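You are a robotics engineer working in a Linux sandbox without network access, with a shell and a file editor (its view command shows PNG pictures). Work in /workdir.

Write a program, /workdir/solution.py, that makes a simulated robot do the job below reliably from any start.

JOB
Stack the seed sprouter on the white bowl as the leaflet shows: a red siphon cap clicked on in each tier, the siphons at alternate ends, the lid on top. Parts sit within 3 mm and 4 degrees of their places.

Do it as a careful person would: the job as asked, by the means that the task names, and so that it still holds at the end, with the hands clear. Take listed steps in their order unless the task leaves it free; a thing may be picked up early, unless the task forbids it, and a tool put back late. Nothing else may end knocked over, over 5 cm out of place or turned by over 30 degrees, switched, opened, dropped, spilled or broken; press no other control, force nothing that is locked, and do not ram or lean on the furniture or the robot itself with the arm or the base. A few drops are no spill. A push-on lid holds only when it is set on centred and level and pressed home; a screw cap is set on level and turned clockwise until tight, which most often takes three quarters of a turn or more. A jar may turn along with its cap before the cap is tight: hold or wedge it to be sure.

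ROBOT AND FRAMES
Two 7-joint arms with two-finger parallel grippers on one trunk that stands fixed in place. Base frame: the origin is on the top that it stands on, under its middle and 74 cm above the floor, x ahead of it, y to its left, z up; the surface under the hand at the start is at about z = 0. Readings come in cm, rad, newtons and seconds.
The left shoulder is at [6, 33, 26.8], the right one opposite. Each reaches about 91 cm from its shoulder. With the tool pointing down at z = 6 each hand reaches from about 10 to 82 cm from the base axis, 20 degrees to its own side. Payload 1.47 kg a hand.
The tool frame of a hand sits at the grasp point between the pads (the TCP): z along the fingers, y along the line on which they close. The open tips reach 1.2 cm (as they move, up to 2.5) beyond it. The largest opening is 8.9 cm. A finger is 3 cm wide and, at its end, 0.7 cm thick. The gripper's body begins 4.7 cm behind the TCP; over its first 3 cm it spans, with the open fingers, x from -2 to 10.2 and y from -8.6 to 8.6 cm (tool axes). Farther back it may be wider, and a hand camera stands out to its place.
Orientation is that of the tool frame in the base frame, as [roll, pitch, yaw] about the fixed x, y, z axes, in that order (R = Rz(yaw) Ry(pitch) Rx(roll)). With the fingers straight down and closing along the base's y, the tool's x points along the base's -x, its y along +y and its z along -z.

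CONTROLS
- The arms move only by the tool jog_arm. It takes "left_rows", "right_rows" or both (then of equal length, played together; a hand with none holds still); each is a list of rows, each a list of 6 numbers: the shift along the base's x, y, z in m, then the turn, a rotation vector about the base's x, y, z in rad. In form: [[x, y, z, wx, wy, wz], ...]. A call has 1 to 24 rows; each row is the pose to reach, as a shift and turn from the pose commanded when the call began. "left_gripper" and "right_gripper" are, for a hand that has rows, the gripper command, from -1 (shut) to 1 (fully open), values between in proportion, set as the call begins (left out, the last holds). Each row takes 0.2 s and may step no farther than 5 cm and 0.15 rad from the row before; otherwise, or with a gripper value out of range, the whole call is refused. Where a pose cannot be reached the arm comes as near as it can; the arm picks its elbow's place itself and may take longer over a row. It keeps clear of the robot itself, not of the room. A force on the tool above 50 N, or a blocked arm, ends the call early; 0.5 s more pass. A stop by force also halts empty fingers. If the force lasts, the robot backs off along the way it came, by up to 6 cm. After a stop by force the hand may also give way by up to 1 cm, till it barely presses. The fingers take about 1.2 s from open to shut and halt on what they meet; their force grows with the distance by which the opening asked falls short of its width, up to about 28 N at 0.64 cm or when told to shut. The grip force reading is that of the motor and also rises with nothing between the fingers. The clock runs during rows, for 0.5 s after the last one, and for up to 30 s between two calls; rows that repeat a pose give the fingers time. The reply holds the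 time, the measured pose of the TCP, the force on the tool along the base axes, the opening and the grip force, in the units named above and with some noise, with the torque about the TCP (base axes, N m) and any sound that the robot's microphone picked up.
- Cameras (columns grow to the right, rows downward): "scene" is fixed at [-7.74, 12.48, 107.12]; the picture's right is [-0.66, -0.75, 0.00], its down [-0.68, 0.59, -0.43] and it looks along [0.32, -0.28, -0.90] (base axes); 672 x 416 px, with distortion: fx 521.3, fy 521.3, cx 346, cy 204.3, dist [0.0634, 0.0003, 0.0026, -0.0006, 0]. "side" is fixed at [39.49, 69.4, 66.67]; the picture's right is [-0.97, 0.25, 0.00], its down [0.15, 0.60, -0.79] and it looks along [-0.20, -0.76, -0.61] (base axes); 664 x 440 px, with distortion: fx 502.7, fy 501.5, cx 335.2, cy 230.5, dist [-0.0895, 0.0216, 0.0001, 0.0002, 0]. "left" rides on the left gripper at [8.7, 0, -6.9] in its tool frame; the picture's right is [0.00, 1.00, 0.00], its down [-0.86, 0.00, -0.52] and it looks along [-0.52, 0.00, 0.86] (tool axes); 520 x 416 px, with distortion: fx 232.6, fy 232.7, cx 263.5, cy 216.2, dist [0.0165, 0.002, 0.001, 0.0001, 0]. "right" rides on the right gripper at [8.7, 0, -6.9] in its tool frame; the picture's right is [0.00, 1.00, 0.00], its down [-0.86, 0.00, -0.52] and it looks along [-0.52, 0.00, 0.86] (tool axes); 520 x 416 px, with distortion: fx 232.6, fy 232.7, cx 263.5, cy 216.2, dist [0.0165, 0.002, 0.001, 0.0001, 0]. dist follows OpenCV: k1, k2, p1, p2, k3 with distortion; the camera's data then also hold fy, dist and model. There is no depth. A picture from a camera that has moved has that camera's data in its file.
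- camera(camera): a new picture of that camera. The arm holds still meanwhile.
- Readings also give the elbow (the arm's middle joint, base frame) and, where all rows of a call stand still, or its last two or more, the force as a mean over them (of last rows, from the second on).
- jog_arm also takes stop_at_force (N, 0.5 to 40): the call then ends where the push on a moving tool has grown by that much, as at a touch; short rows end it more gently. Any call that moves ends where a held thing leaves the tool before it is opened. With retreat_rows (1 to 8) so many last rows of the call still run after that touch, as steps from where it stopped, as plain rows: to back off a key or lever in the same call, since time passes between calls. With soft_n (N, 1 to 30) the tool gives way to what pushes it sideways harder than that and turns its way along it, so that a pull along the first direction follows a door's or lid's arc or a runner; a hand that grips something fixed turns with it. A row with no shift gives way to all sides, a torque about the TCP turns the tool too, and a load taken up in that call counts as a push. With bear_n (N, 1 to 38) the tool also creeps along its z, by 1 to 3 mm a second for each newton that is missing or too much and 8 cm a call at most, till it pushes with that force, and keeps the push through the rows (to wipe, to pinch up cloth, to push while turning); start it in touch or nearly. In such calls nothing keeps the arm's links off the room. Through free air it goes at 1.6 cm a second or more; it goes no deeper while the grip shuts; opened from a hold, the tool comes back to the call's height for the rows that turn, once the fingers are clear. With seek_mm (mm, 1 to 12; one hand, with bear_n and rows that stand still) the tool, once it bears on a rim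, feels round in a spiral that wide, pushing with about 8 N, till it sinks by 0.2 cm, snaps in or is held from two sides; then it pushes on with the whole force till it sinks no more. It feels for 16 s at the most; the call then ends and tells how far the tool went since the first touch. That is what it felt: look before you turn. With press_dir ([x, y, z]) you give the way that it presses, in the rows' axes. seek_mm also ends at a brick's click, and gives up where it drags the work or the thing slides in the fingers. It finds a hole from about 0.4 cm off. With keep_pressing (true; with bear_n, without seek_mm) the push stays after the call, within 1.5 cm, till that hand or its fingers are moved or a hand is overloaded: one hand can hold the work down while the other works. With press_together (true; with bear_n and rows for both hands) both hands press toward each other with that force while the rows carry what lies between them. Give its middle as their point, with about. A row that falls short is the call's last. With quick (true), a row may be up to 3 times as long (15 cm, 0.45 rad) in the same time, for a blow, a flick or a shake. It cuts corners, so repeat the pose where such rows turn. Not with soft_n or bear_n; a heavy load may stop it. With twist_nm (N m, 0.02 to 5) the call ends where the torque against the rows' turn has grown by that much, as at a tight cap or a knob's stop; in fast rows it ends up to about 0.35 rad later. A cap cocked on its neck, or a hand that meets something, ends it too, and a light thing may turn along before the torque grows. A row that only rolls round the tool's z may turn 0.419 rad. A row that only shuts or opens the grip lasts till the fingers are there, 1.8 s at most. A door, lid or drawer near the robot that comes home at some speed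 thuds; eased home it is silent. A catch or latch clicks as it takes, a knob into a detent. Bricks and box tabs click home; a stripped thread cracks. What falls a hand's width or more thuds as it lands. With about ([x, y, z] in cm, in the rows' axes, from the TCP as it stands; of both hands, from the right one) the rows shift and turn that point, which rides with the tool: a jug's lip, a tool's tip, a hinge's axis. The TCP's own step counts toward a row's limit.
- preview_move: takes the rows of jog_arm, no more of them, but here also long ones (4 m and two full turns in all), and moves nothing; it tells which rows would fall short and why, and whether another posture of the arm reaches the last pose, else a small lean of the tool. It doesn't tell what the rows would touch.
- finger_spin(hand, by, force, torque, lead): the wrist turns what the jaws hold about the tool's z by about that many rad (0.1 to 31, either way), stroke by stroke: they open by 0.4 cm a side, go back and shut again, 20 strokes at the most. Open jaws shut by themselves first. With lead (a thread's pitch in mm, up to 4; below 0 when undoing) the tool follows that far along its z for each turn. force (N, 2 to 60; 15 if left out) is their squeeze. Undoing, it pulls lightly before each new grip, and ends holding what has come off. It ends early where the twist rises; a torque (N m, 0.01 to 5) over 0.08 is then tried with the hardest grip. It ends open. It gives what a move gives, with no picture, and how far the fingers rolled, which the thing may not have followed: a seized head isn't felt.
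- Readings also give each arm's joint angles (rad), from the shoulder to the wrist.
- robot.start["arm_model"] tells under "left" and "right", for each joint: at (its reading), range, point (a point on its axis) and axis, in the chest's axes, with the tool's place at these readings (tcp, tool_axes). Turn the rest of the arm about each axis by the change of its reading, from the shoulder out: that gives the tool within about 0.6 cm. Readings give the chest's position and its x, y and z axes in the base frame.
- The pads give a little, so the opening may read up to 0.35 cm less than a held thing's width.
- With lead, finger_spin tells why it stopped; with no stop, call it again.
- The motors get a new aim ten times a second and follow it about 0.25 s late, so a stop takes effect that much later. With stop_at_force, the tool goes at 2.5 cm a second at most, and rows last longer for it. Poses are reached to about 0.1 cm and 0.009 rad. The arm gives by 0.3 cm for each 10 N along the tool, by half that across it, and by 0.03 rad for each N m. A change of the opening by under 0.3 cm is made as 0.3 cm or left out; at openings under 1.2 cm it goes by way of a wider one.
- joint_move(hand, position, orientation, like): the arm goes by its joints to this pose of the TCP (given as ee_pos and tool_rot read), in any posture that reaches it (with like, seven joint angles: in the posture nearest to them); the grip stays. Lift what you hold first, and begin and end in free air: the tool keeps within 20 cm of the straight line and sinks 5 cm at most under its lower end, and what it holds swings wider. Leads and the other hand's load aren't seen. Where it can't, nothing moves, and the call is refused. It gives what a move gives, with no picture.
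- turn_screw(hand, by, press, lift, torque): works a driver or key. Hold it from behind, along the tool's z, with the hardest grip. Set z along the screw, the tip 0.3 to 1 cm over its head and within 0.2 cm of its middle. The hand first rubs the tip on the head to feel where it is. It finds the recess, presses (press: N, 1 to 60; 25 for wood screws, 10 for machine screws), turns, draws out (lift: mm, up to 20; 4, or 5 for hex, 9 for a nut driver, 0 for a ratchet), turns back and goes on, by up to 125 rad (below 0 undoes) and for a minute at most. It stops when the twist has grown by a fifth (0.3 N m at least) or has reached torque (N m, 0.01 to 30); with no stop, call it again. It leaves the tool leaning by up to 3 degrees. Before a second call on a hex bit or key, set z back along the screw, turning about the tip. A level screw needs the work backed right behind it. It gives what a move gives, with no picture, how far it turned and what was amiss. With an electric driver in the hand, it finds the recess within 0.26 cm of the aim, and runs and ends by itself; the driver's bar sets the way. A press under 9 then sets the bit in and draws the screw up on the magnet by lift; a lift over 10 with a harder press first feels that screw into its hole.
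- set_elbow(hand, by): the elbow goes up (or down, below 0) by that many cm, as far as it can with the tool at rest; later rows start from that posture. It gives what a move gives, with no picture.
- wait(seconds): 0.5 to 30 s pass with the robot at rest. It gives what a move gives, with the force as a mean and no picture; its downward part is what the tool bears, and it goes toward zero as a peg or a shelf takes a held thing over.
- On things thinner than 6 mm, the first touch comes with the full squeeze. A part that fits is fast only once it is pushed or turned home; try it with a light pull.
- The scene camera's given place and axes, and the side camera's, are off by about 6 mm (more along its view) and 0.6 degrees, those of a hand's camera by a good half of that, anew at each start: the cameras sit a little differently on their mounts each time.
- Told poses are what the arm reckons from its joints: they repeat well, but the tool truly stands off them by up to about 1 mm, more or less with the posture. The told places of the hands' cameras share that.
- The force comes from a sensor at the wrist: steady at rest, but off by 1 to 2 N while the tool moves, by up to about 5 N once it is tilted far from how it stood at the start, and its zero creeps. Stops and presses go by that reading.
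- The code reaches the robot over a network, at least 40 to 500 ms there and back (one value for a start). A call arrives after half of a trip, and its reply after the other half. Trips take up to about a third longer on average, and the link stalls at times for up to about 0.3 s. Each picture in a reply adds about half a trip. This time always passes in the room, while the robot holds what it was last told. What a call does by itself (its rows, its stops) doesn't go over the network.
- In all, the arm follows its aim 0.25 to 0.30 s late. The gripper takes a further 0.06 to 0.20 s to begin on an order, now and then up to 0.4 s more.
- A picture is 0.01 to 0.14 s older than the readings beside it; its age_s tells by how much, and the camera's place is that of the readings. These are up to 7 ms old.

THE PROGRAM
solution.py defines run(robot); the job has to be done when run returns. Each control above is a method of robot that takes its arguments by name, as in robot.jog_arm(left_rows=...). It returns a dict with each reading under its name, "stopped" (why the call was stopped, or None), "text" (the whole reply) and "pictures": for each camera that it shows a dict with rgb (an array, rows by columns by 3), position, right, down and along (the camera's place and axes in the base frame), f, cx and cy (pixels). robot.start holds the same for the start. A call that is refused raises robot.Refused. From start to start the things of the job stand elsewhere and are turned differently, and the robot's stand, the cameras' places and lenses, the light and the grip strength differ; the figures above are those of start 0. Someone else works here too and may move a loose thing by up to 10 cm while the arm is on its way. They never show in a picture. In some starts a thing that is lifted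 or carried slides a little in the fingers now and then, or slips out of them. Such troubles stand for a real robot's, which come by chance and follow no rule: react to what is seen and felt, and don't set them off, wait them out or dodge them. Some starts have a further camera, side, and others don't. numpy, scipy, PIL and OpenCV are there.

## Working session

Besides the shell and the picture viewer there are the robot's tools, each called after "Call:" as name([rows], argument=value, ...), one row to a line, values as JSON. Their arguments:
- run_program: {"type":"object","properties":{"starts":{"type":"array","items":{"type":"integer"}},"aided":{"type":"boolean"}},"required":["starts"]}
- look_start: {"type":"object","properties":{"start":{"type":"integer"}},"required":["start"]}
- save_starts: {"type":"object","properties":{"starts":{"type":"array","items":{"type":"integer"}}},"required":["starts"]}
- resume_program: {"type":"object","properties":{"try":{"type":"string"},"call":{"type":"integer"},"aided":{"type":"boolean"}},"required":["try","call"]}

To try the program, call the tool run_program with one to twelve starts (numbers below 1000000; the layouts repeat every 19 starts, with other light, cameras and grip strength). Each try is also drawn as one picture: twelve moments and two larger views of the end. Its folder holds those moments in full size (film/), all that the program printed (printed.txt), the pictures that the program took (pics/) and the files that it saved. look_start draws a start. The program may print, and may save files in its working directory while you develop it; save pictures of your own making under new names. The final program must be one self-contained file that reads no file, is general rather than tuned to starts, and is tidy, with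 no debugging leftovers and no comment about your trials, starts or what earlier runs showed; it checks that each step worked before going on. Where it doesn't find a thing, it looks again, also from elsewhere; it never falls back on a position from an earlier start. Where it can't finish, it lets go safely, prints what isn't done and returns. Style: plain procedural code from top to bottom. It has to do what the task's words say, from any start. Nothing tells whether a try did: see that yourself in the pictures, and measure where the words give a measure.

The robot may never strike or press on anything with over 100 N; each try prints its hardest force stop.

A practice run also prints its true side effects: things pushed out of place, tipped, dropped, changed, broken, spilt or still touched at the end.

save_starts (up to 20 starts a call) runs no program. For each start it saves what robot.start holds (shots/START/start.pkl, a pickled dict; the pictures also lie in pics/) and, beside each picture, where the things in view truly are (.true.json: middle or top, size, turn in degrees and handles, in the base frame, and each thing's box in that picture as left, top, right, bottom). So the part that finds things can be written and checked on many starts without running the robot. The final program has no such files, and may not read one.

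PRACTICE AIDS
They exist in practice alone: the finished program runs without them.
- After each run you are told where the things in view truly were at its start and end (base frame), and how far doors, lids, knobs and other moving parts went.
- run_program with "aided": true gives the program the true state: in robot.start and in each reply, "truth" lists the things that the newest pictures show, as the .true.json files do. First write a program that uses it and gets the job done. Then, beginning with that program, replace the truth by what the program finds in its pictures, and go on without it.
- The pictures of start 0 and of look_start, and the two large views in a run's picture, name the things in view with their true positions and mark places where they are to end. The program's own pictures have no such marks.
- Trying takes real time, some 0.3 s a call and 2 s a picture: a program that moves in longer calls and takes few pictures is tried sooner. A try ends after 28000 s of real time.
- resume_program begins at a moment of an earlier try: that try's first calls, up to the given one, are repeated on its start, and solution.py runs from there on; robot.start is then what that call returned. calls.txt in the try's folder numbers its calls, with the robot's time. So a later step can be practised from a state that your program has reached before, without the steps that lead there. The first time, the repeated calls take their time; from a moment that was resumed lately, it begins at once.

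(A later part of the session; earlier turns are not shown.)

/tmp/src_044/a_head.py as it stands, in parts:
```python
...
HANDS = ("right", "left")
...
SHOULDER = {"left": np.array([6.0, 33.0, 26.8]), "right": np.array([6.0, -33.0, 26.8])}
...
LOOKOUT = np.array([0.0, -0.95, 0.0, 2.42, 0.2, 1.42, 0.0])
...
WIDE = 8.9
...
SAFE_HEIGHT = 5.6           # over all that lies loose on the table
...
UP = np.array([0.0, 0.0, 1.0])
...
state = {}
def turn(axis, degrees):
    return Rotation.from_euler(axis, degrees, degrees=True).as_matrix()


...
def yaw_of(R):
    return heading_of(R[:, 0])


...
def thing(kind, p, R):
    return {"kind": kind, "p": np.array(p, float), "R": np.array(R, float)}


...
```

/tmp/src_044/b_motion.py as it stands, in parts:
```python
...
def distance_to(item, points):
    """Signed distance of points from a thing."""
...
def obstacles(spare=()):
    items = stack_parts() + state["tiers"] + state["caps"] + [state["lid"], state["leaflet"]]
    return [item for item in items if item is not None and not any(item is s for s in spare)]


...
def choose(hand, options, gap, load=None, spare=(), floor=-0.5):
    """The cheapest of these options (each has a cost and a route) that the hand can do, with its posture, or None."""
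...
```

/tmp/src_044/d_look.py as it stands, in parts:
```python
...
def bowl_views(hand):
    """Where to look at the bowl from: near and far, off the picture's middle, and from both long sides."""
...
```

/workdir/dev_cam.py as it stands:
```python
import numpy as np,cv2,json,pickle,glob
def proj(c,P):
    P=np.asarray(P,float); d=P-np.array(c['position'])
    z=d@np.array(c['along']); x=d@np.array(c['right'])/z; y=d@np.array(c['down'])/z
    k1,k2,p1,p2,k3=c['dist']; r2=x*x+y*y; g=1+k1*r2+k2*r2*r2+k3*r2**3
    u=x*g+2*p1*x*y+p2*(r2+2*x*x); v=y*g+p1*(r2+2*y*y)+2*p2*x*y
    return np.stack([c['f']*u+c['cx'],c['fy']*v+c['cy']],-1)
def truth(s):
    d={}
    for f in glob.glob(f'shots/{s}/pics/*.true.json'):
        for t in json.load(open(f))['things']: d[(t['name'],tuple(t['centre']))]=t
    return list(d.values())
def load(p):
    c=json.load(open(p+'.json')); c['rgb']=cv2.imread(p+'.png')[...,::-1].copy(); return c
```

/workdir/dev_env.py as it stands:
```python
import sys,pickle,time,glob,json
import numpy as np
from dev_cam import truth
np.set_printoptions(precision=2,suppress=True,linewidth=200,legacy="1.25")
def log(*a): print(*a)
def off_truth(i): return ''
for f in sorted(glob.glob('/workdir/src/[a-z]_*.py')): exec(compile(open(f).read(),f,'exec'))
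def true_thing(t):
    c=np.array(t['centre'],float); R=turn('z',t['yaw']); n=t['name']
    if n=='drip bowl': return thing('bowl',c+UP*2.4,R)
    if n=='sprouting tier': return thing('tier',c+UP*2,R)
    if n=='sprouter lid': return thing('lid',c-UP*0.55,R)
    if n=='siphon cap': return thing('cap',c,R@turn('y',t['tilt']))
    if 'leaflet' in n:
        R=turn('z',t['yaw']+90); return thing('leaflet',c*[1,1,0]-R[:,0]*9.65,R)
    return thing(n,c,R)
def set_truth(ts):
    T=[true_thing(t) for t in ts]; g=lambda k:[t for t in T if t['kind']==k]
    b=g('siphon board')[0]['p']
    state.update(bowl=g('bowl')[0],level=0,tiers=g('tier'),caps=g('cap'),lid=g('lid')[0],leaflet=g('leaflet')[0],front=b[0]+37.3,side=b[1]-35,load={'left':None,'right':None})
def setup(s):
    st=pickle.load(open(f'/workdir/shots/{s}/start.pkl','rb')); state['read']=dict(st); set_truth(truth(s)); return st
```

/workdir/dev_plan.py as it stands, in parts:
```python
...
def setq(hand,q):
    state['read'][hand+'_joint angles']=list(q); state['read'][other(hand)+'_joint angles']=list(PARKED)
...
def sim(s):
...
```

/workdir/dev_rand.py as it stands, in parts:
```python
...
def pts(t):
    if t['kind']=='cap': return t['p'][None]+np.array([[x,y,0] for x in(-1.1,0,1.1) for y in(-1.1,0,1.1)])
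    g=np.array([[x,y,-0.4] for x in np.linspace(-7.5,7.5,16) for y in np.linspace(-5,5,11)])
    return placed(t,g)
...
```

View /workdir/runs/045_start5045/film.png

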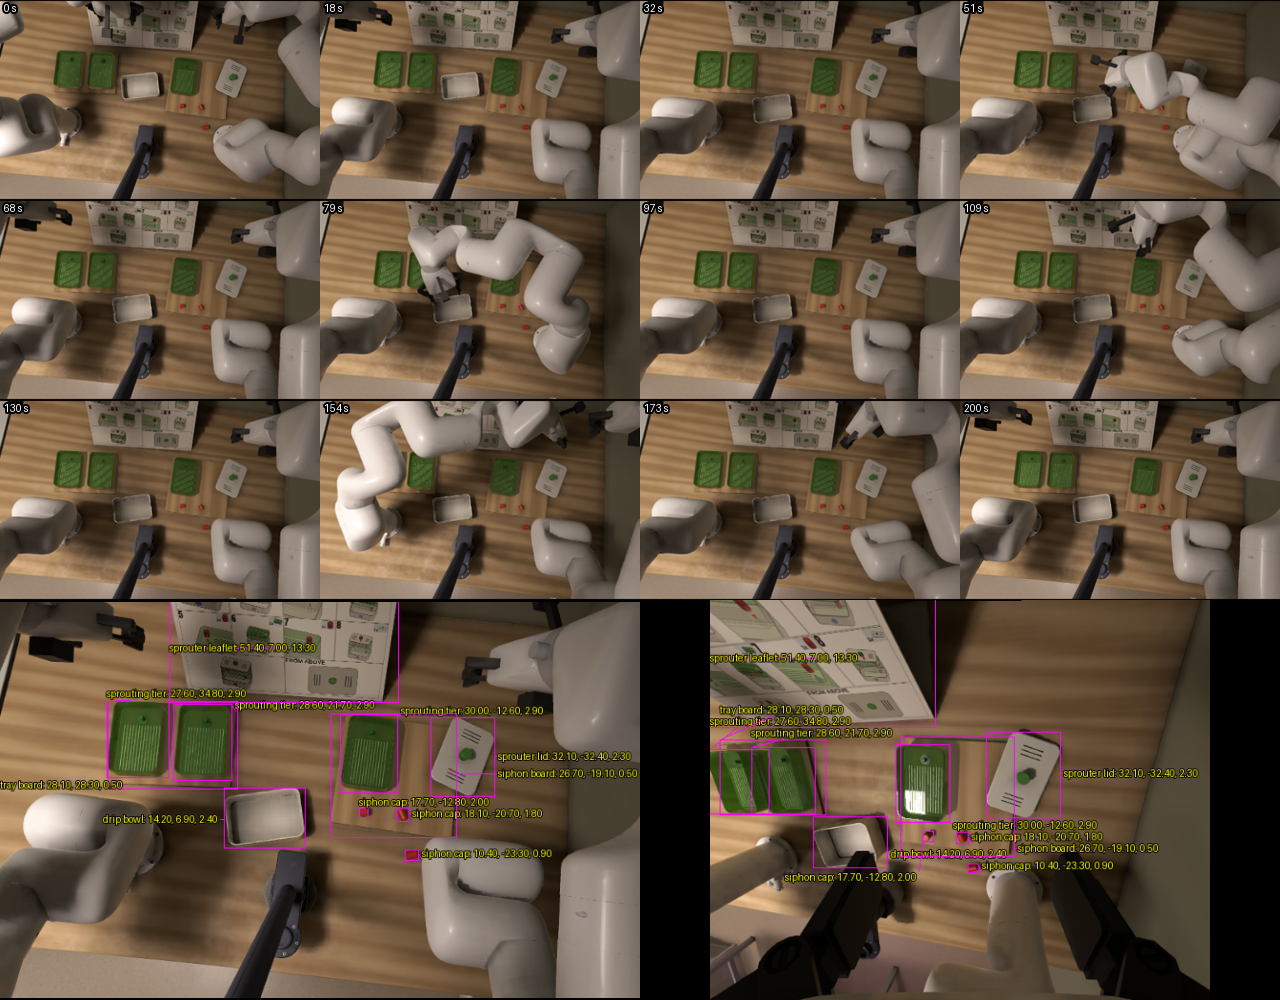

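```bash
cd /workdir; cat runs/045_start5045/printed.txt; ls runs/045_start5045 runs/045_start5045/pics | head -80; cut -c1-150 runs/045_start5045/calls.txt | awk 'NR<=60'; cat dev_wrap.py; cat dev_tape.py
```

```text
Not done: finding the parts, tier 1, the cap of tier 1, tier 2, the cap of tier 2, tier 3, the cap of tier 3, the lid.
runs/045_start5045:
calls.txt
film
film.png
pics
printed.txt
solution.py

runs/045_start5045/pics:
000_left.json
000_left.png
000_right.json
000_right.png
000_scene.json
000_scene.png
000_side.json
000_side.png
015_right.json
015_right.png
018_left.json
018_left.png
027_right.json
027_right.png
032_right.json
032_right.png
034_left.json
034_left.png
044_right.json
044_right.png
050_right.json
050_right.png
056_right.json
056_right.png
064_right.json
064_right.png
067_left.json
067_left.png
077_right.json
077_right.png
083_right.json
083_right.png
089_right.json
089_right.png
097_right.json
097_right.png
099_left.json
099_left.png
109_right.json
109_right.png
115_right.json
115_right.png
121_right.json
121_right.png
130_left.json
130_left.png
134_left.json
134_left.png
140_left.json
140_left.png
143_left.json
143_left.png
146_left.json
146_left.png
151_left.json
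151_left.png
158_right.json
158_right.png
160_left.json
160_left.png
169_right.json
169_right.png
175_right.json
175_right.png
180_right.json
180_right.png
188_right.json
188_right.png
190_left.json
190_left.png
1 1.2 s joint_move
2 2.4 s joint_move
3 3.7 s joint_move
4 4.9 s joint_move
5 6.1 s joint_move
6 7.3 s joint_move
7 8.5 s joint_move
8 9.8 s joint_move
9 10.9 s joint_move
10 12.1 s joint_move
11 15.6 s joint_move
12 16.7 s wait
13 16.7 s camera
14 17.9 s wait
15 17.9 s camera
16 20.1 s joint_move
17 21.4 s joint_move
18 22.6 s joint_move
19 23.7 s joint_move
20 24.9 s joint_move
21 27.2 s joint_move
22 28.3 s wait
23 28.3 s camera
24 32.2 s joint_move
25 33.9 s joint_move
26 34.9 s wait
27 35.0 s camera
28 36.1 s wait
29 36.2 s camera
30 38.3 s joint_move
31 39.6 s joint_move
32 40.8 s joint_move
33 42.0 s joint_move
34 43.1 s joint_move
35 45.4 s joint_move
36 46.5 s wait
37 46.5 s camera
38 48.6 s joint_move
39 50.0 s joint_move
40 51.2 s joint_move
41 52.5 s wait
42 52.6 s camera
43 54.0 s joint_move
44 55.3 s joint_move
45 57.0 s joint_move
46 58.1 s wait
47 58.1 s camera
48 60.3 s joint_move
49 61.4 s joint_move
50 62.5 s joint_move
51 63.6 s joint_move
52 65.2 s joint_move
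53 66.3 s wait
54 66.4 s camera
55 67.5 s wait
56 67.6 s camera
57 69.7 s joint_move
58 71.8 s joint_move
59 73.0 s joint_move
60 74.2 s joint_move

# ---- development harness (not part of the final program)
import pickle as _pickle, time as _time, traceback as _tb
np.set_printoptions(precision=2, suppress=True, linewidth=220, legacy="1.25")
_LOG = open('log.txt', 'w')
class _Rec:
    def __init__(self, robot):
        self._r = robot; self.start = robot.start; self.Refused = robot.Refused; self.tape = []; self.truth = robot.start.get('truth')
        self._keep('start', {}, robot.start)
    def _keep(self, name, kw, reply):
        r = {k: v for k, v in reply.items() if k != 'pictures'}
        r['pictures'] = {c: {k: (v if k != 'rgb' else int(v.astype(np.int64).sum())) for k, v in p.items()} for c, p in (reply.get('pictures') or {}).items()}
        self.tape.append((name, kw, r))
    def __getattr__(self, name):
        f = getattr(self._r, name)
        def g(**kw):
            try: reply = f(**kw)
            except self.Refused as e:
                self.tape.append((name, kw, str(e))); raise
            self._keep(name, kw, reply)
            if name == 'camera': self.truth = reply.get('truth')
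            if reply.get('stopped') and 'stop_at_force' not in kw: log('   STOPPED', name, reply['stopped'])
            for l in reply.get('text', '').split('\n'):
                if 'leant' in l: log('   LEANT', l); print('LEANT', len(self.tape) - 1, l)
            if 'heard' in reply.get('text', ''): log('   HEARD', [l for l in reply['text'].split('\n') if 'heard' in l], reply.get('heard'))
            return reply
        return g
def log(*a):
    r = state.get('robot')
    print('[%d %.0fs]' % (len(r.tape) - 1, state['read'].get('clock', 0)) if hasattr(r, 'tape') else '', *[round(float(x), 2) if isinstance(x, (float, np.floating)) else x for x in a], flush=True, file=_LOG)
def off_truth(item):
    t = getattr(state['robot'], 'truth', None)
    if not t: return ''
    name, dz = {'bowl': ('drip bowl', 2.4), 'tier': ('sprouting tier', 2), 'lid': ('sprouter lid', -0.55), 'cap': ('siphon cap', 0)}[item['kind']]
    mid = item['p'] - item['R'][:, 2] * dz
    c = [x for x in t if x['name'] == name]
    if not c: return ''
    x = min(c, key=lambda x: np.linalg.norm(mid - x['centre']))
    return 'ERR %s yaw %.0f tilt %s' % (mid - x['centre'], wrap(yaw_of(item['R']) - x['yaw']) if item['kind'] != 'cap' else 0, x['tilt'])
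_run = run
def run(robot):
    rec = _Rec(robot); t0 = _time.process_time()
    try:
        import signal as _sg
        def _late(*a): raise TimeoutError('dev watchdog')
        _sg.signal(_sg.SIGPROF, _late); _sg.setitimer(_sg.ITIMER_PROF, 400)
    except Exception as e: print('no watchdog', e)
    try: _run(rec)
    except Exception: print(_tb.format_exc())
    finally:
        print('cpu', round(_time.process_time() - t0, 1))
        if getattr(robot, 'replaying', 0) is not True: _pickle.dump(rec.tape, open('tape.pkl', 'wb'))
from dev_env import *
import re,os
def logname(d): return 'log.txt' if os.path.exists(d+'/log.txt') else 'printed.txt'
def load_run(d):
    d=glob.glob(f'/workdir/runs/{d}*')[0]
    tape=pickle.load(open(d+'/tape.pkl','rb'))
    pngs=[f for f in sorted(glob.glob(d+'/pics/*.png'),key=lambda f:int(os.path.basename(f).split('_')[0])) if not os.path.basename(f).startswith('000_')]
    k=0; shots={}; read={}
    for n,(name,kw,r) in enumerate(tape):
        if isinstance(r,str): continue
        if name!='camera': read={**read,**r}
        else:
            shots[n]=dict(file=pngs[k],cam=kw['camera'],shot=r['pictures'][kw['camera']],read=read,truth=r.get('truth')); k+=1
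    mounts={'left':np.zeros(6),'right':np.zeros(6)}
    for l in open(d+'/'+logname(d if 'd' in dir() else run['dir'])):
        m=re.search(r'mount (\w+) \[(.*?)\] \[(.*?)\]',l)
        if m: mounts[m[1]]=np.r_[[float(x) for x in m[2].split()],np.radians([float(x) for x in m[3].split()])]
    run=dict(dir=d,tape=tape,shots=shots,mounts=mounts,wood={})
    for h in HANDS:
        get_view(run,min(n for n in shots if shots[n]['cam']==h))
    return run
def get_view(run,n):
    s=run['shots'][n]; state.update(read=dict(s['read']),mount=run['mounts'],wood=run['wood'])
    rgb=cv2.imread(s['file'])[...,::-1]
    assert int(rgb.astype(np.int64).sum())==s['shot']['rgb'],(n,s['file'])
    v=read_picture(s['cam'],{**s['shot'],'rgb':rgb}); v['rgb']=rgb; v['truth']=[true_thing(t) for t in s['truth'] or []]
    return v
def draw(v,items=(),edges=None,S=2,gain=1.0,mask=True):
    im=cv2.resize(np.clip(v['rgb'][...,::-1]*gain,0,255).astype(np.uint8),None,fx=S,fy=S,interpolation=cv2.INTER_CUBIC)
    P=lambda px:np.round(((px+0.5)*S-0.5)*16).astype(np.int32)
    if mask:
        cs,_=cv2.findContours(cv2.resize(v['free'],None,fx=S,fy=S,interpolation=cv2.INTER_NEAREST).astype(np.uint8),cv2.RETR_LIST,cv2.CHAIN_APPROX_SIMPLE); cv2.drawContours(im,cs,-1,(255,128,0),1)
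    for it,col in zip(items,[(0,255,255),(255,0,255),(255,255,0),(0,0,255)]*3):
        c=corners(it['kind']); n=32 if it['kind']=='cap' else 28
        for ring in c.reshape(-1,n,3):
            ring=np.vstack([np.linspace(a,b,6) for a,b in zip(ring,np.roll(ring,-1,0))])
            for q in P(project(v,placed(it,ring)))[::2]: cv2.circle(im,tuple(int(x) for x in q),8,col,-1,cv2.LINE_AA,4)
    if edges is not None:
        for q in P(edges[1]): cv2.circle(im,tuple(int(x) for x in q),24,(0,0,255),-1,cv2.LINE_AA,4)
    return im
def near(v,kind,p):
    return min([t for t in v['truth'] if t['kind']==kind],key=lambda t:np.linalg.norm(t['p']-p))
def recal(run):
    txt=open(run['dir']+'/'+logname(d if 'd' in dir() else run['dir'])).read()
    for end,hand in [(int(m[1]),m[2]) for m in re.finditer(r'\[(\d+) \d+s\]\s+mount (\w+)',txt)]:
        sight=[]
        for n in [n for n in sorted(run['shots']) if n<=end and run['shots'][n]['cam']==hand][-6:]:
            v=get_view(run,n); b=[t for t in v['truth'] if t['kind']=='bowl'][0]
            sight.append((v,fit([v],b,(2,2,1,.02,.02,.2),rim_only=True)['edges'][0]))
        fit_mount(hand,b,sight)
    return run
def lines(run,pat):
    return [(int(m[1]),m[0]) for m in re.finditer(r'^\[(\d+) \d+s\]\s+'+pat+'.*$',open(run['dir']+'/'+logname(d if 'd' in dir() else run['dir'])).read(),re.M)]
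```

```bash
cd /workdir; cat dev_env.py dev_plan.py dev_rand.py
```

```text
import sys,pickle,time,glob,json
import numpy as np
from dev_cam import truth
np.set_printoptions(precision=2,suppress=True,linewidth=200,legacy="1.25")
def log(*a): print(*a)
def off_truth(i): return ''
for f in sorted(glob.glob('/workdir/src/[a-z]_*.py')): exec(compile(open(f).read(),f,'exec'))
def true_thing(t):
    c=np.array(t['centre'],float); R=turn('z',t['yaw']); n=t['name']
    if n=='drip bowl': return thing('bowl',c+UP*2.4,R)
    if n=='sprouting tier': return thing('tier',c+UP*2,R)
    if n=='sprouter lid': return thing('lid',c-UP*0.55,R)
    if n=='siphon cap': return thing('cap',c,R@turn('y',t['tilt']))
    if 'leaflet' in n:
        R=turn('z',t['yaw']+90); return thing('leaflet',c*[1,1,0]-R[:,0]*9.65,R)
    return thing(n,c,R)
def set_truth(ts):
    T=[true_thing(t) for t in ts]; g=lambda k:[t for t in T if t['kind']==k]
    b=g('siphon board')[0]['p']
    state.update(bowl=g('bowl')[0],level=0,tiers=g('tier'),caps=g('cap'),lid=g('lid')[0],leaflet=g('leaflet')[0],front=b[0]+37.3,side=b[1]-35,load={'left':None,'right':None})
def setup(s):
    st=pickle.load(open(f'/workdir/shots/{s}/start.pkl','rb')); state['read']=dict(st); set_truth(truth(s)); return st
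from dev_env import *
import dev_env
def log(*a): pass
dev_env.log=log
def setq(hand,q):
    state['read'][hand+'_joint angles']=list(q); state['read'][other(hand)+'_joint angles']=list(PARKED)
STAT=[]
def go(plan,load=None,gap=3):
    h=plan['hand']
    state['read'][other(h)+'_joint angles']=list(PARKED)
    q0=joints(h); path=find_path(h,plan['posture'],gap,load)
    setq(h,plan['posture'])
    if path is None: return 'NOPATH'
    if load is None: return len(path)
    line=np.vstack([np.linspace(a,b,15) for a,b in zip([q0]+path,path)]); tcp,tool=forward(h,line)[:2]; tip=tcp+2.4*tool[:,:,2]
    L=np.linalg.norm(np.diff(tip,axis=0),axis=1).sum(); STAT.append((load['kind']+('R' if 'way' not in plan else ''),tip[:,2].max(),L,len(path)))
    return '%d z%.0f L%.0f'%(len(path),tip[:,2].max(),L)
def carry(pl,make,gap):
    h=pl['hand']; state['load'][h]=pl['load']; p2=make(); b=go(p2,pl['load'],gap); state['load'][h]=None
    return p2,b
def sim(s):
    setup(s); state.update(failed=[],places=[],clicked=0,astray=None,unreached={'left':[],'right':[]})
    [c.update(sure=True) for c in state['caps']]; setq('right',LOOKOUT); out=[]; t0=time.time()
    for level in range(3):
        caps=np.mean([c['p'] for c in state['caps']],0)
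        t=min(state['tiers'],key=lambda t:np.linalg.norm(t['p']-caps))
        pl=cheapest(tray_plan(t,h) for h in HANDS)
        if not pl: out.append('T:FAIL'); 
        else:
            a=go(pl); forget(t)
            p2,b=carry(pl,lambda:choose(pl['hand'],seat_options(pl['load']),0.3),0.3)
            out.append('T%s%.1f(%s,%s)'%(pl['hand'][0],pl['cost'],a,b))
        forget(t); state['places'].append({**t,'p':t['p']-UP*4}); state['level']+=1
        cap=min(state['caps'],key=lambda c:np.linalg.norm(c['p']-stack_top()['p']))
        txt='C%d:'%round(tilt_of(cap['R']))
        for k in range(4):
            pl=cheapest(direct_plan(cap,h) for h in HANDS) or regrasp_plan(cap)
            if not pl: txt+='FAIL'; break
            a=go(pl); forget(cap)
            if 'then' not in pl:
                p2,b=carry(pl,lambda:choose(pl['hand'],seat_options(pl['load']),1.7),1.7)
                txt+='D%s%.1f(%s,%s)'%(pl['hand'][0],pl['cost'],a,b); break
            pl['load']=squared(pl['load']); p2,b=carry(pl,lambda:set_down_plan(pl['hand'],pl['load'],pl["then"],cap,pl["spots"]),1.7)
            lean=np.degrees(np.arctan2(pl['route'][0][1][2,0],-pl['route'][0][1][2,2]))
            txt+='%s%s[%.0f>%d%s]%.1f(%s,%s) '%('S' if upright_lean(squared(pl['load'])['R'][:,2]).round()==pl['then'] and pl['gap']<3.5 else 'L',pl['hand'][0],lean,pl['then'],'e' if pl['gap']>3.5 else 's' if abs(pl['load']['R'][1,2])>0.2 else '',pl['cost'],a,b)
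            p,R=p2['route'][0]; cap=thing('cap',p+R@pl['load']['p'],R@pl['load']['R']); cap['sure']=True; state['caps'].append(cap)
        forget(cap); out.append(txt)
    pl=cheapest(tray_plan(state['lid'],h) for h in HANDS)
    if pl:
        a=go(pl); forget(state['lid']); p2,b=carry(pl,lambda:choose(pl['hand'],seat_options(pl['load']),2.3),2.3)
    out.append('Lid%s%.1f(%s,%s)'%(pl['hand'][0],pl['cost'],a,b) if pl else 'Lid:FAIL')
    print(s,' | '.join(out),'%.0fs'%(time.time()-t0),flush=True)
if __name__=='__main__':
    for s in map(int,sys.argv[1:]): sim(s)
    for k in('tier','capR','cap','lid'):
        a=np.array([s[1:] for s in STAT if s[0]==k]); print(k,len(a),*[np.percentile(a[:,i],[50,75,90,100]) for i in range(3)])
import dev_plan as P
from dev_plan import *
base_setup=P.setup
def pts(t):
    if t['kind']=='cap': return t['p'][None]+np.array([[x,y,0] for x in(-1.1,0,1.1) for y in(-1.1,0,1.1)])
    g=np.array([[x,y,-0.4] for x in np.linspace(-7.5,7.5,16) for y in np.linspace(-5,5,11)])
    return placed(t,g)
def free(t,m):
    for o in obstacles([t]):
        a=pts(t)
        if o['kind']=='leaflet':
            if distance_to(o,a*[1,1,0]+UP*0.5).min()<m: return False
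        elif cdist(a[:,:2],pts(o)[:,:2]).min()<m: return False
    a=pts(t)[:,:2]
    return min(np.linalg.norm(a-s[:2],axis=1).min() for s in SHOULDER.values())>8.5 and np.linalg.norm(a,axis=1).min()>9
def rsetup(s):
    base_setup(s%19); rng=np.random.default_rng(s)
    board=[true_thing(t) for t in truth(s%19) if t['name']=='siphon board'][0]
    for t in state['caps']+state['tiers']+[state['lid'],state['bowl']]:
        old=dict(t)
        for k in range(60):
            reach={'cap':3,'bowl':10 if s%3==0 else 4}.get(t['kind'],3)
            d=rng.uniform(-1,1,2)*reach
            if np.linalg.norm(d)>reach: continue
            t['p']=old['p']+[*d,0]; t['R']=turn('z',rng.uniform(0,360))
            if t['kind']=='cap':
                tilt=rng.choice([0,90,180],p=[.2,.65,.15]); t['R']=t['R']@turn('y',tilt)
                on=t['p'][0]>board['p'][0]-11.2
                t['p'][2]=0.9*on+(0.85 if tilt==90 else 1.1)
            if free(t,0.8): break
        else: t.update(old)
P.setup=rsetup
if __name__=='__main__':
    for s in range(int(sys.argv[1]),int(sys.argv[2])):
        try: P.sim(s)
        except Exception as e: print(s,'EXC',repr(e),flush=True)
```

```bash
cd /workdir; cat src/f_caps.py
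```

```text
# ---------------------------------------------------------------- caps

def cap_height(upward):
    """How high a cap's middle is over its lowest point, given the upward part of its axis."""
    return CAP_RADIUS * np.sqrt(max(1 - upward ** 2, 0)) + CAP_HALF * abs(upward)


def pad_place(axis, leans, aside=0.0, step=0.0):
    """Where in the tool frame to hold a cap so that the finger tips stay off the table, or a step in it, at both leans.

    Also gives how firm that hold is, from 0 to 1.
    """
    tip = tip_reach(2 * CAP_RADIUS)
    x, z = np.meshgrid(np.arange(-2, 2.01, 0.05), tip + np.arange(-1.2, 1.2, 0.05))
    middle = np.stack([x, 0 * x, z], -1).reshape(-1, 3)
    firm = firmness(middle, axis) - (0.3 if aside else 0.02) * np.abs(middle[:, 0] - aside)
    for lean, spare in zip(leans, (0.12 + step, -0.05)):
        up = tool_axes(0, lean)[2]
        firm[tip * up[2] - PAD_HALF * abs(up[0]) - middle @ up + cap_height(axis @ up) < spare] = -1
    return middle[firm.argmax()], firm.max()


def upright_lean(axis):
    """The lean of the tool at which a cap with this axis in the tool frame stands upright."""
    return np.degrees(np.arctan2(axis[0], -axis[2]))


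def turning_grips(cap):
    """Ways to take a cap across its side in order to stand it up, or to turn it halfway there."""
    axis = cap["R"][:, 2]
    heading = heading_of(axis)
    options, holds = [], {}
    for lean in LEANS:
        for yaw in range(0, 360, 30) if abs(axis[2]) > 0.96 else (heading, heading + 180):
            R = tool_axes(yaw, lean)
            standing = upright_lean(axis @ R)
            for cost, then in ((0, round(standing)), (4, round(wrap(standing + 90))), (4, round(wrap(standing - 90)))):
                for aside in (0.0, 0.9, -0.9) if lean == then == 0 else (0.0,):
                    if min(LEANS) <= then <= max(LEANS):
                        key = (lean, then, aside, round(standing))
                        holds[key] = holds.get(key) or pad_place(axis @ R, (lean, then), aside)
                        middle, firm = holds[key]
                        if firm > 0.15:
                            extra = 1 - firm + 2 * abs(aside) + max(-30 - min(lean, then), 0) / 20
                            option = grip(cap, cap["p"] - R @ middle, R, OPEN_GAP["cap"], cost + extra)
                            options.append({**option, "then": then})
    return options


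def carrying_grips(cap):
    """Ways to take a cap anyhow, best across its side or its ends, only to lay it down in a better place."""
    axis = cap["R"][:, 2]
    heading = heading_of(axis)
    options = []
    for lean in LEANS:
        middle = pad_place(np.array([0.0, 1.0, 0.0]), (lean, lean))[0]
        for swing in range(0, 360, 15):
            R = tool_axes(heading + swing, lean)
            across = abs(axis @ R[:, 1])
            cost = abs(lean) / 40 + 8 * across * np.sqrt(max(1 - across ** 2, 0)) + 5.5
            # A cap that lies against something is taken by the edge of the pads.
            for aside in (0, 0.9, -0.9, 1.3, -1.3) if lean == 0 else -np.sign(lean) * np.arange(0, 2.5, 0.3):
                p = cap["p"] - R @ middle + aside * turn("z", heading + swing)[:, 0]
                firm = firmness((cap["p"] - p) @ R, axis @ R)
                if firm > 0.15 or aside == 0:
                    extra = 1 + abs(aside) + 3 * (1 - firm) if aside else 0.0
                    options.append({**grip(cap, p, R, 3.7, cost + extra), "then": lean})
    # Next to a board's edge the finger tips have to stay above the board.
    for lean in (0, -15, 15, -30, 30) if cap["p"][2] < cap_height(axis[2]) + BOARD / 2 else ():
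        for yaw in range(0, 360, 30) if abs(axis[2]) > 0.96 else (heading + 90, heading - 90):
            R = tool_axes(yaw, lean)
            middle, firm = pad_place(axis @ R, (lean, lean), step=BOARD)
            if firm > 0.15:
                options.append({**grip(cap, cap["p"] - R @ middle, R, 3.7, 7.0 + abs(lean) / 15 - firm), "then": lean})
    return options


def set_down_plan(hand, load, lean, cap, spots):
    """On which of these spots to set a cap down at this lean: near by and, if it lies, handy to stand up."""
    axis = tool_axes(0, lean) @ load["R"][:, 2]
    swing = heading_of(axis) if abs(axis[2]) < 0.7 else 0.0
    options = []
    for place, heading, onward in spots:
        R = tool_axes(heading - swing, lean)
        p = place + UP * cap_height(axis[2]) - R @ load["p"]
        cost = np.linalg.norm((place - cap["p"])[:2]) / 20 + (0 if axis[2] > 0.7 else onward if axis[2] > -0.7 else 10)
        options.append({"cost": cost, "route": [(p, R), hover_over(p, R, OPEN_GAP["cap"], load, LOW_HEIGHT)]})
    return choose(hand, options, OPEN_GAP["cap"], spare=[cap])


def cap_spots(cap):
    """Free places and headings to lay a cap on, each with what it then costs to stand the cap up."""
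    spots = [(place["p"], heading, 0.0) for place in free_places("cap", [cap]) or state["places"][:1]
             for heading in range(0, 360, 30)]
    lying = [thing("cap", place + UP * CAP_RADIUS, turn("z", heading) @ turn("y", 90)) for place, heading, _ in spots]
    costs = np.full(len(spots), DETOUR)
    for option in turning_grips(lying[0]) if spots else ():
        poses = [tool_for(goal, option["load"]) for goal in lying]
        routes = [[(p, R), hover_over(p, R, option["gap"], option["load"])] for p, R in poses]
        for hand in HANDS if abs(upright_lean(option["load"]["R"][:, 2]) - option["then"]) < 1 else ():
            down = set_down_plan(hand, option["load"], option["then"], cap, spots)
            if down:
                costs = np.minimum(costs, best_postures(hand, routes, 3.5, None, [cap], -0.5)[0] + down["cost"] + 0.6)
    return [(place, heading, cost) for (place, heading, _), cost in zip(spots, costs)]


def regrasp_plan(cap):
    """The best way to take a cap and set it down nearer to upright."""
    options = [option for option in turning_grips(cap) + carrying_grips(cap) if option["cost"] < np.inf]
    spots, best = cap_spots(cap), None
    for hand in HANDS if options else ():
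        costs, postures = best_postures(hand, [option["route"] for option in options], 3.5, None, [cap], -0.5)
        costs += [option["cost"] + busy_penalty(hand) for option in options]
        onward = {}
        for k in np.argsort(costs):
            if costs[k] + 0.3 > (best["cost"] if best else 1e3):
                break
            option, load = options[k], squared(options[k]["load"])
            key = (option["then"], *np.round(load["R"][:, 2], 1))
            if key not in onward:
                onward[key] = set_down_plan(hand, load, option["then"], cap, spots)
            if onward[key]:
                cost = costs[k] + onward[key]["cost"]
                best = cheapest([best, {**option, "cost": cost, "hand": hand, "posture": postures[k], "spots": spots}])
    return best


def direct_plan(cap, hand):
    """The best way for this hand to take an upright cap from above and bring it to its spigot."""
    if cap["R"][2, 2] < 0.96 or not cap["sure"]:
        return None
    p = cap["p"] + UP * (tip_reach(2 * CAP_RADIUS) - 0.2)
    options = [grip(cap, p, tool_axes(yaw), OPEN_GAP["cap"], busy_penalty(hand)) for yaw in range(0, 360, 15)]
    onward = choose(hand, seat_options(options[0]["load"]), 2 * CAP_RADIUS, spare=[cap])
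    plan = choose(hand, options, OPEN_GAP["cap"], spare=[cap]) if onward else None
    return plan and {**plan, "cost": plan["cost"] + onward["cost"]}


def take_cap(cap, plan):
    """Go over a cap, see that it is still there, and pick it up."""
    hand = plan["hand"]
    if not travel(plan):
        return False
    set_gap(hand, plan["gap"])
    view = take_picture(hand)
    doubt = (0.2, 0.2, 0.08, 0.002, 0.002, 0.03)
    seen = fit([{**view, "free": view["near"]}], cap, doubt, (8, 4, 2, 2), frame=(cap["p"], np.eye(3)))
    log("   cap from hover", seen["p"] - cap["p"], "found", seen["found"], off_truth(seen))
    if seen["found"] < 0.45 or np.linalg.norm(seen["p"] - cap["p"]) > 0.7:
        state["failed"].append((cap["p"], pose(hand)[1], None))
        return False
    cap.update(p=seen["p"], R=seen["R"])
    return take(cap, plan)


def set_cap_down(hand, lean, spots):
    """Set the held cap down on a free place at this lean of the tool; gives the cap as it should then be."""
    plan = set_down_plan(hand, state["load"][hand], lean, held(hand), spots)
    if not (plan and travel(plan) and holding(hand)):
        return None
    p, R = plan["route"][0]
    short = lower(hand, p - UP * 0.6, R, touch=3.0) - 0.6
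    log("  set down", short, opening(hand))
    if not holding(hand) or short > 1.0:
        return None
    rise(hand, 0.05)
    cap = held(hand)
    let_go(hand)
    state["caps"].append(cap)
    return cap


def set_on_spigot(hand):
    """Slip the held cap over the top tier's spigot and let go of it there."""
    state["heard"] = ""
    for nudge in NUDGES:
        seat = bring_to_stack(hand)
        if seat is None:
            break
        seat["p"][:2] += nudge
        p, R = tool_for(seat, state["load"][hand])
        settle(hand, p + UP * 3.0, R)
        if holding(hand) and not jog(hand, p + UP * 1.7, R, pace=0.15, stop_at_force=3.5):
            lower(hand, p - UP * 0.4, R)
        log("  cap touch", pose(hand)[0] - p, force(hand))
        # A cap that has only brushed the spigot slides on at the next push.
        if holding(hand) and 0.6 < pose(hand)[0][2] - p[2] < 1.7:
            lower(hand, p - UP * 0.2, R, touch=5.0)
            log("  cap again", pose(hand)[0] - p, force(hand))
        if not holding(hand):
            break
        if pose(hand)[0][2] - p[2] < 0.75:
            let_go(hand)
            return True
        rise(hand, 3.0)
    return False


def on_spigot(cap):
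    where = (cap["p"] - stack_top()["p"]) @ stack_top()["R"]
    return np.linalg.norm((where - SPIGOT)[:2]) < CAP_RADIUS and where[2] > SPIGOT[2]


def cap_in_tier(view):
    """The cap that a picture shows in the top tier, if any; glare may leave too little of its red to go by."""
    top = stack_top()
    for spot in red_spots(view, top["p"][2] - 1.8):
        where = (spot["p"] - top["p"]) @ top["R"]
        log("  cap in tier", where, spot["area"]) if across_outline(where) < 0 else None
        if across_outline(where) < 0 and spot["area"] > 1.2:
            return thing("cap", spot["p"], np.eye(3))
    return None


def check_cap():
    """Look from several sides whether a cap is on the top tier's spigot; one that lies loose in the tier is noted."""
    state.update(capped=False, astray=None)
    for shift in ((0, 0, 0), (0, 7, 0), (0, -7, 0), (0, 0, 10)):
        view = look_down(placed(stack_top(), np.array(shift)), 18)
        cap = cap_in_tier(view) if view and find_stack(view) else None
        if cap and on_spigot(cap):
            state.update(capped=True, astray=None)
            break
        state["astray"] = state["astray"] or cap
    return state["capped"]


def press_cap():
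    """Press the cap on the spigot with the shut finger tips till it clicks home."""
    tips = thing("cap", UP * (tip_reach(0) + CAP_HALF), tool_axes(0))
    options = seat_options(tips)
    plan = cheapest(choose(hand, [{**option, "cost": option["cost"] + busy_penalty(hand)} for option in options], 0.0)
                    for hand in HANDS)
    view = look(plan)
    if not (view and find_stack(view)):
        return
    cap = cap_in_tier(view)
    if cap is None or on_spigot(cap):
        hand = plan["hand"]
        set_gap(hand, 0)
        p, R = tool_for(seats("cap")[plan["way"]], tips)
        if settle(hand, p + UP * 2.0, R) and 0.1 < lower(hand, p - UP * 0.5, R) < 1.4:
            press(hand, 46)
        rise(hand, 5.0, pace=0.8)


def bring_cap(cap):
    """Take a cap, set it down and take it again till it stands upright in the hand; then set it on the spigot.

    Where a cap on the table offers no square grip, the one next to it goes first and makes room.
    """
    hands, passed = HANDS, []
    for _ in range(7):
        if cap is None or not inspect_cap(cap, hands):
            break
        if on_spigot(cap):
            forget(cap)
            return True
        plan = cheapest(direct_plan(cap, hand) for hand in HANDS) or regrasp_plan(cap)
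        log("  cap plan", plan and (plan["hand"], round(plan["cost"], 2), plan.get("then"), plan["load"]["p"], plan["load"]["R"][:, 2], plan["posture"]))
        passed.append(cap)
        beside = [c for c in state["caps"] if np.linalg.norm(c["p"] - cap["p"]) < 8 and not any(c is p for p in passed)]
        if beside and state["astray"] is None and (plan is None or 0.15 < abs(plan["load"]["R"][1, 2]) < 0.98):
            cap, hands = beside[0], HANDS
            continue
        if plan is None or not take_cap(cap, plan):
            break
        if "then" not in plan:
            return set_on_spigot(plan["hand"])
        cap, hands = set_cap_down(plan["hand"], plan["then"], plan["spots"]), [plan["hand"]]
    return False


def fit_siphon(attempt):
    """Set a cap on the top tier's spigot and click it home."""
    caps = sorted(state["caps"], key=lambda cap: np.linalg.norm(cap["p"] - stack_top()["p"]))
    if caps and not state["capped"]:
        state["capped"] = bring_cap(state["astray"] or caps[attempt // 3 % len(caps)])
    if state["capped"] and not clicked():
        press_cap()
    if not (state["capped"] and clicked() and check_cap()):
        return False
    state.update(clicked=state["clicked"] + 1, capped=False, heard="")
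    return True
```

```bash
cd /workdir; cat > /tmp/t.py <<'E'
import dev_plan as P
from dev_plan import *
base=P.setup
def S(s):
    base(5045%19); state['bowl']=thing('bowl',[14.2,6.9,4.8],turn('z',104))
P.setup=S
S(0); state.update(failed=[],places=[],clicked=0,astray=None,unreached={'left':[],'right':[]})
print([ (o['kind'],o['p']) for o in obstacles()])
for h in HANDS:
    setq(h,LOOKOUT)
    print(h,[ (lambda p: p and round(p['cost'],1))(choose(h,o,WIDE,floor=SAFE_HEIGHT+0.4)) for o in bowl_views(h)])
P.sim(0)
E
PYTHONPATH=.:$PYTHONPATH python /tmp/t.py
# where was the bowl moved in the earlier runs
python - <<'E'
import glob,re
print(len(glob.glob('/workdir/runs/*')))
E
cat dev_sum.py | head -40; cat dev_ends.py | head -30
```

```text
[('bowl', array([14.2,  6.9,  4.8])), ('tier', array([28.6, 21.7,  4.9])), ('tier', array([27.6, 34.8,  4.9])), ('tier', array([ 29.9, -12.6,   4.9])), ('cap', array([ 17.7, -12.8,   2. ])), ('cap', array([ 18.1, -20.7,   1.8])), ('cap', array([ 10.3, -23.3,   0.9])), ('lid', array([ 32.1 , -32.5 ,   1.75])), ('leaflet', array([41.76,  6.49,  0.  ]))]
right [0.9, None, 0.5, None, 0.3, None]
left [None, 0.3, None, 1.2, None, 1.0]
0 Tl1.5(2,1 z15 L37) | C0:Sl[0>0]1.1(3,1 z7 L12) Dr1.9(1,1 z14 L29) | Tr0.9(2,2 z18 L31) | C90:Ll[-15>-15]9.0(2,1 z7 L15) Sr[-30>60]3.4(1,2 z8 L33) Dr1.0(2,2 z17 L33) | Tr0.7(2,3 z19 L37) | C90:Lr[-40>-40e]12.3(3,1 z8 L19) Sr[-30>60]2.4(2,2 z9 L16) Dr1.0(2,2 z21 L34) | Lidr0.6(1,1 z27 L54) 9s
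284
import sys,glob,re
for d in sorted(glob.glob('/workdir/runs/%s*'%sys.argv[1])):
    out=[]
    try: L=open(d+'/log.txt').read().splitlines()
    except OSError: continue
    for l in L:
        if re.search(r'STEP \w+ [1-9]|STOPPED|LEANT|REFUSED|NO PATH|OFF POSTURE',l): out.append(re.sub(r'\s+',' ',l)[:90])
    print(d.split('/')[-1],'; '.join(out))
from dev_tape import *
import dev_env
dev_env.log=lambda *a:None
data=[]
for d in sorted(glob.glob('runs/01[1-79]*')+glob.glob('runs/0[2-9]*')):
    r=os.path.basename(d)
    if not os.path.exists(d+'/tape.pkl'): continue
    try: run=load_run(r)
    except Exception as e: print(r,'skip'); continue
    s=int(r.split('start')[1]); first=[t for t in (run['tape'][0][2].get('truth') or []) if t['name']=='siphon cap']
    seen=set(); k=0
    for n,sh in run['shots'].items():
        if not sh['truth'] or not run['mounts'][sh['cam']].any(): continue
        for t in sh['truth']:
            if t['name']!='siphon cap': continue
            same=any(np.linalg.norm(np.array(t['centre'])-f['centre'])<0.11 and abs(wrap(t['yaw']-f['yaw']))<3 and t['tilt']==f['tilt'] for f in first)
            if not(same or (t['tilt'] in(0,180) and t['centre'][2]<2.2)): continue
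            cap=true_thing(t); e=np.array(sh['shot']['position']); dist=np.linalg.norm(e-cap['p']); fac=unit(e-cap['p'])@cap['R'][:,2]
            key=(tuple(np.round(e/2)),tuple(np.round(cap['p'])))
            if dist>27 or abs(fac)<0.35 or key in seen: continue
            if t['tilt']==0 and hash(key)%6: continue
            seen.add(key)
            v=get_view(run,n); px=project(v,cap['p'][None])
            if sample(v['free'],px)[0]<1 or not(30<px[0,0]<490 and 30<px[0,1]<386): continue
            f=fit([v],cap,(0.1,0.1,0.1,0.02,0.02,0.02),(3,2,2))
            if f['found']<0.6: continue
            x,y=px[0].round().astype(int); sl=np.s_[y-28:y+28,x-28:x+28]
            w={**{k_:v[k_] for k_ in('name','told','focal','dist')},'centre':v['centre']-[x-28,y-28],'rgb':v['rgb'][sl].copy(),'free':v['free'][sl].copy(),'bright':v['bright'][sl].copy(),'share':{'red':v['share']['red'][sl].copy()}}
            data.append(dict(run=r,n=n,view=w,cap=thing('cap',f['p'],f['R']),mount=run['mounts'],fac=fac,dist=dist,tilt=t['tilt'])); k+=1
    print(r,k,flush=True)
```

```bash
cd /workdir; cat > dev_bowls.py <<'E'
import dev_plan as P
from dev_plan import *
from dev_rand import pts
base=P.setup if P.setup.__name__=='setup' else __import__('dev_rand').base_setup
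def boards(s):
    out=[]
    for t in truth(s):
        if 'board' in t['name']: out.append((np.array(t['centre']),turn('z',t['yaw']),np.array(t['size'])))
    return out
def free(t,s,m=0.2):
    a=pts(t)
    for o in obstacles([t]):
        if o['kind']=='leaflet':
            if distance_to(o,a*[1,1,0]+UP*0.5).min()<m: return False
        elif cdist(a[:,:2],pts(o)[:,:2]).min()<0.7: return False
    for c,R,size in boards(s):
        v=np.abs((a-c)@R)[:,:2]-size[:2]/2
        if v.max(1).min()<-0.5: return False
    a=a[:,:2]
    return min(np.linalg.norm(a-q[:2],axis=1).min() for q in SHOULDER.values())>6 and np.linalg.norm(a,axis=1).min()>6
def cases():
    for s in range(19):
        for r in (6,10):
            for a in range(0,360,30):
                base(s); b=state['bowl']; b['p']=b['p']+turn('z',a)[:,0]*r
                if free(b,s): yield s,r,a
def put(s,r,a):
    base(s); b=state['bowl']; b['p']=b['p']+turn('z',a)[:,0]*r
    state.update(failed=[],places=[],clicked=0,astray=None,unreached={'left':[],'right':[]})
if __name__=='__main__':
    C=list(cases()); print(len(C))
    for s,r,a in C:
        put(s,r,a); out=[]
        for h in HANDS:
            setq(h,LOOKOUT)
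            out.append([choose(h,o,WIDE,floor=SAFE_HEIGHT+0.4) for o in bowl_views(h)])
        n=[sum(p is not None for p in o) for o in out]
        if min(n)<6: print(s,r,a,state['bowl']['p'],round(yaw_of(state['bowl']['R'])),[''.join('x' if p else '.' for p in o) for o in out],'FEW' if min(n)<4 else 'tight' if min(n)==4 else '',flush=True)
E
python -c "
from dev_cam import truth
print([t for t in truth(0) if 'board' in t['name']])"
timeout 550 python dev_bowls.py
```

```text
[{'name': 'siphon board', 'centre': [26.9, -34.4, 0.5], 'size': [25.0, 24.0, 0.9], 'yaw': -90.0, 'tilt': 0, 'foot_top_z': [0.0, 0.9], 'box': [-13, -6, 138, 82]}, {'name': 'tray board', 'centre': [27.7, 14.5, 0.5], 'size': [25.0, 18.0, 0.9], 'yaw': -102.0, 'tilt': 0, 'foot_top_z': [0.0, 0.9], 'box': [287, -2, 446, 74]}]
151
0 6 150 [18.2 -6.1  4.8] -172 ['xxx.xx', '.xxxxx'] 
0 6 180 [17.4 -9.1  4.8] -172 ['xxx.xx', '.xxxxx'] 
0 6 210 [ 18.2 -12.1   4.8] -172 ['xxx.xx', '.xxxxx'] 
0 6 240 [ 20.4 -14.3   4.8] -172 ['xxxxxx', '.xxxxx'] 
0 10 150 [14.74 -4.1   4.8 ] -172 ['xxx.x.', '.xxxxx'] tight
0 10 180 [13.4 -9.1  4.8] -172 ['xxx.x.', '.x.xxx'] tight
0 10 210 [ 14.74 -14.1    4.8 ] -172 ['xxx..x', '.x.x.x'] FEW
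8 6 150 [21.2 14.2  4.8] -37 ['xxxxx.', 'xxxxxx'] 
8 6 180 [20.4 11.2  4.8] -37 ['xxxxx.', 'xxxxxx'] 
8 10 150 [17.74 16.2   4.8 ] -37 ['xxxxx.', 'xxxxxx'] 
8 10 180 [16.4 11.2  4.8] -37 ['xxx.x.', 'xx.xxx'] tight
10 6 180 [17.8  5.   4.8] 103 ['xxxxxx', '.x.xxx'] tight
10 6 210 [18.6  2.   4.8] 103 ['xxx.xx', 'xx.xxx'] 
10 10 150 [15.14 10.    4.8 ] 103 ['xxx.x.', '.x.xxx'] tight
10 10 180 [13.8  5.   4.8] 103 ['x.x.x.', '.x.x.x'] FEW
11 6 150 [20.4 12.7  4.8] -99 ['xxxxx.', 'xxxxxx'] 
11 6 180 [19.6  9.7  4.8] -99 ['xxxxxx', 'xx.xxx'] 
11 6 210 [20.4  6.7  4.8] -99 ['xxx.xx', 'xx.xxx'] 
11 10 180 [15.6  9.7  4.8] -99 ['xxx.x.', '.x.xxx'] tight
14 10 150 [18.54  0.2   4.8 ] 41 ['xxx.xx', 'xx.xxx'] 
14 10 180 [17.2 -4.8  4.8] 41 ['xxx.x.', 'xxxxxx'] tight
14 10 210 [18.54 -9.8   4.8 ] 41 ['xxx.xx', '.xxxxx'] 
15 10 180 [19.4  4.6  4.8] -94 ['xxxxxx', 'xx.xxx'] 
18 6 150 [19.6 10.6  4.8] 94 ['xxxxx.', 'xx.xxx'] 
18 6 180 [18.8  7.6  4.8] 94 ['xxxxxx', 'xx.xxx'] 
18 6 210 [19.6  4.6  4.8] 94 ['xxxxxx', 'xx.xxx'] 
18 10 180 [14.8  7.6  4.8] 94 ['xxx.x.', '.x.xxx'] tight
18 10 210 [16.14  2.6   4.8 ] 94 ['xxx.xx', '.x.xxx'] tight
```

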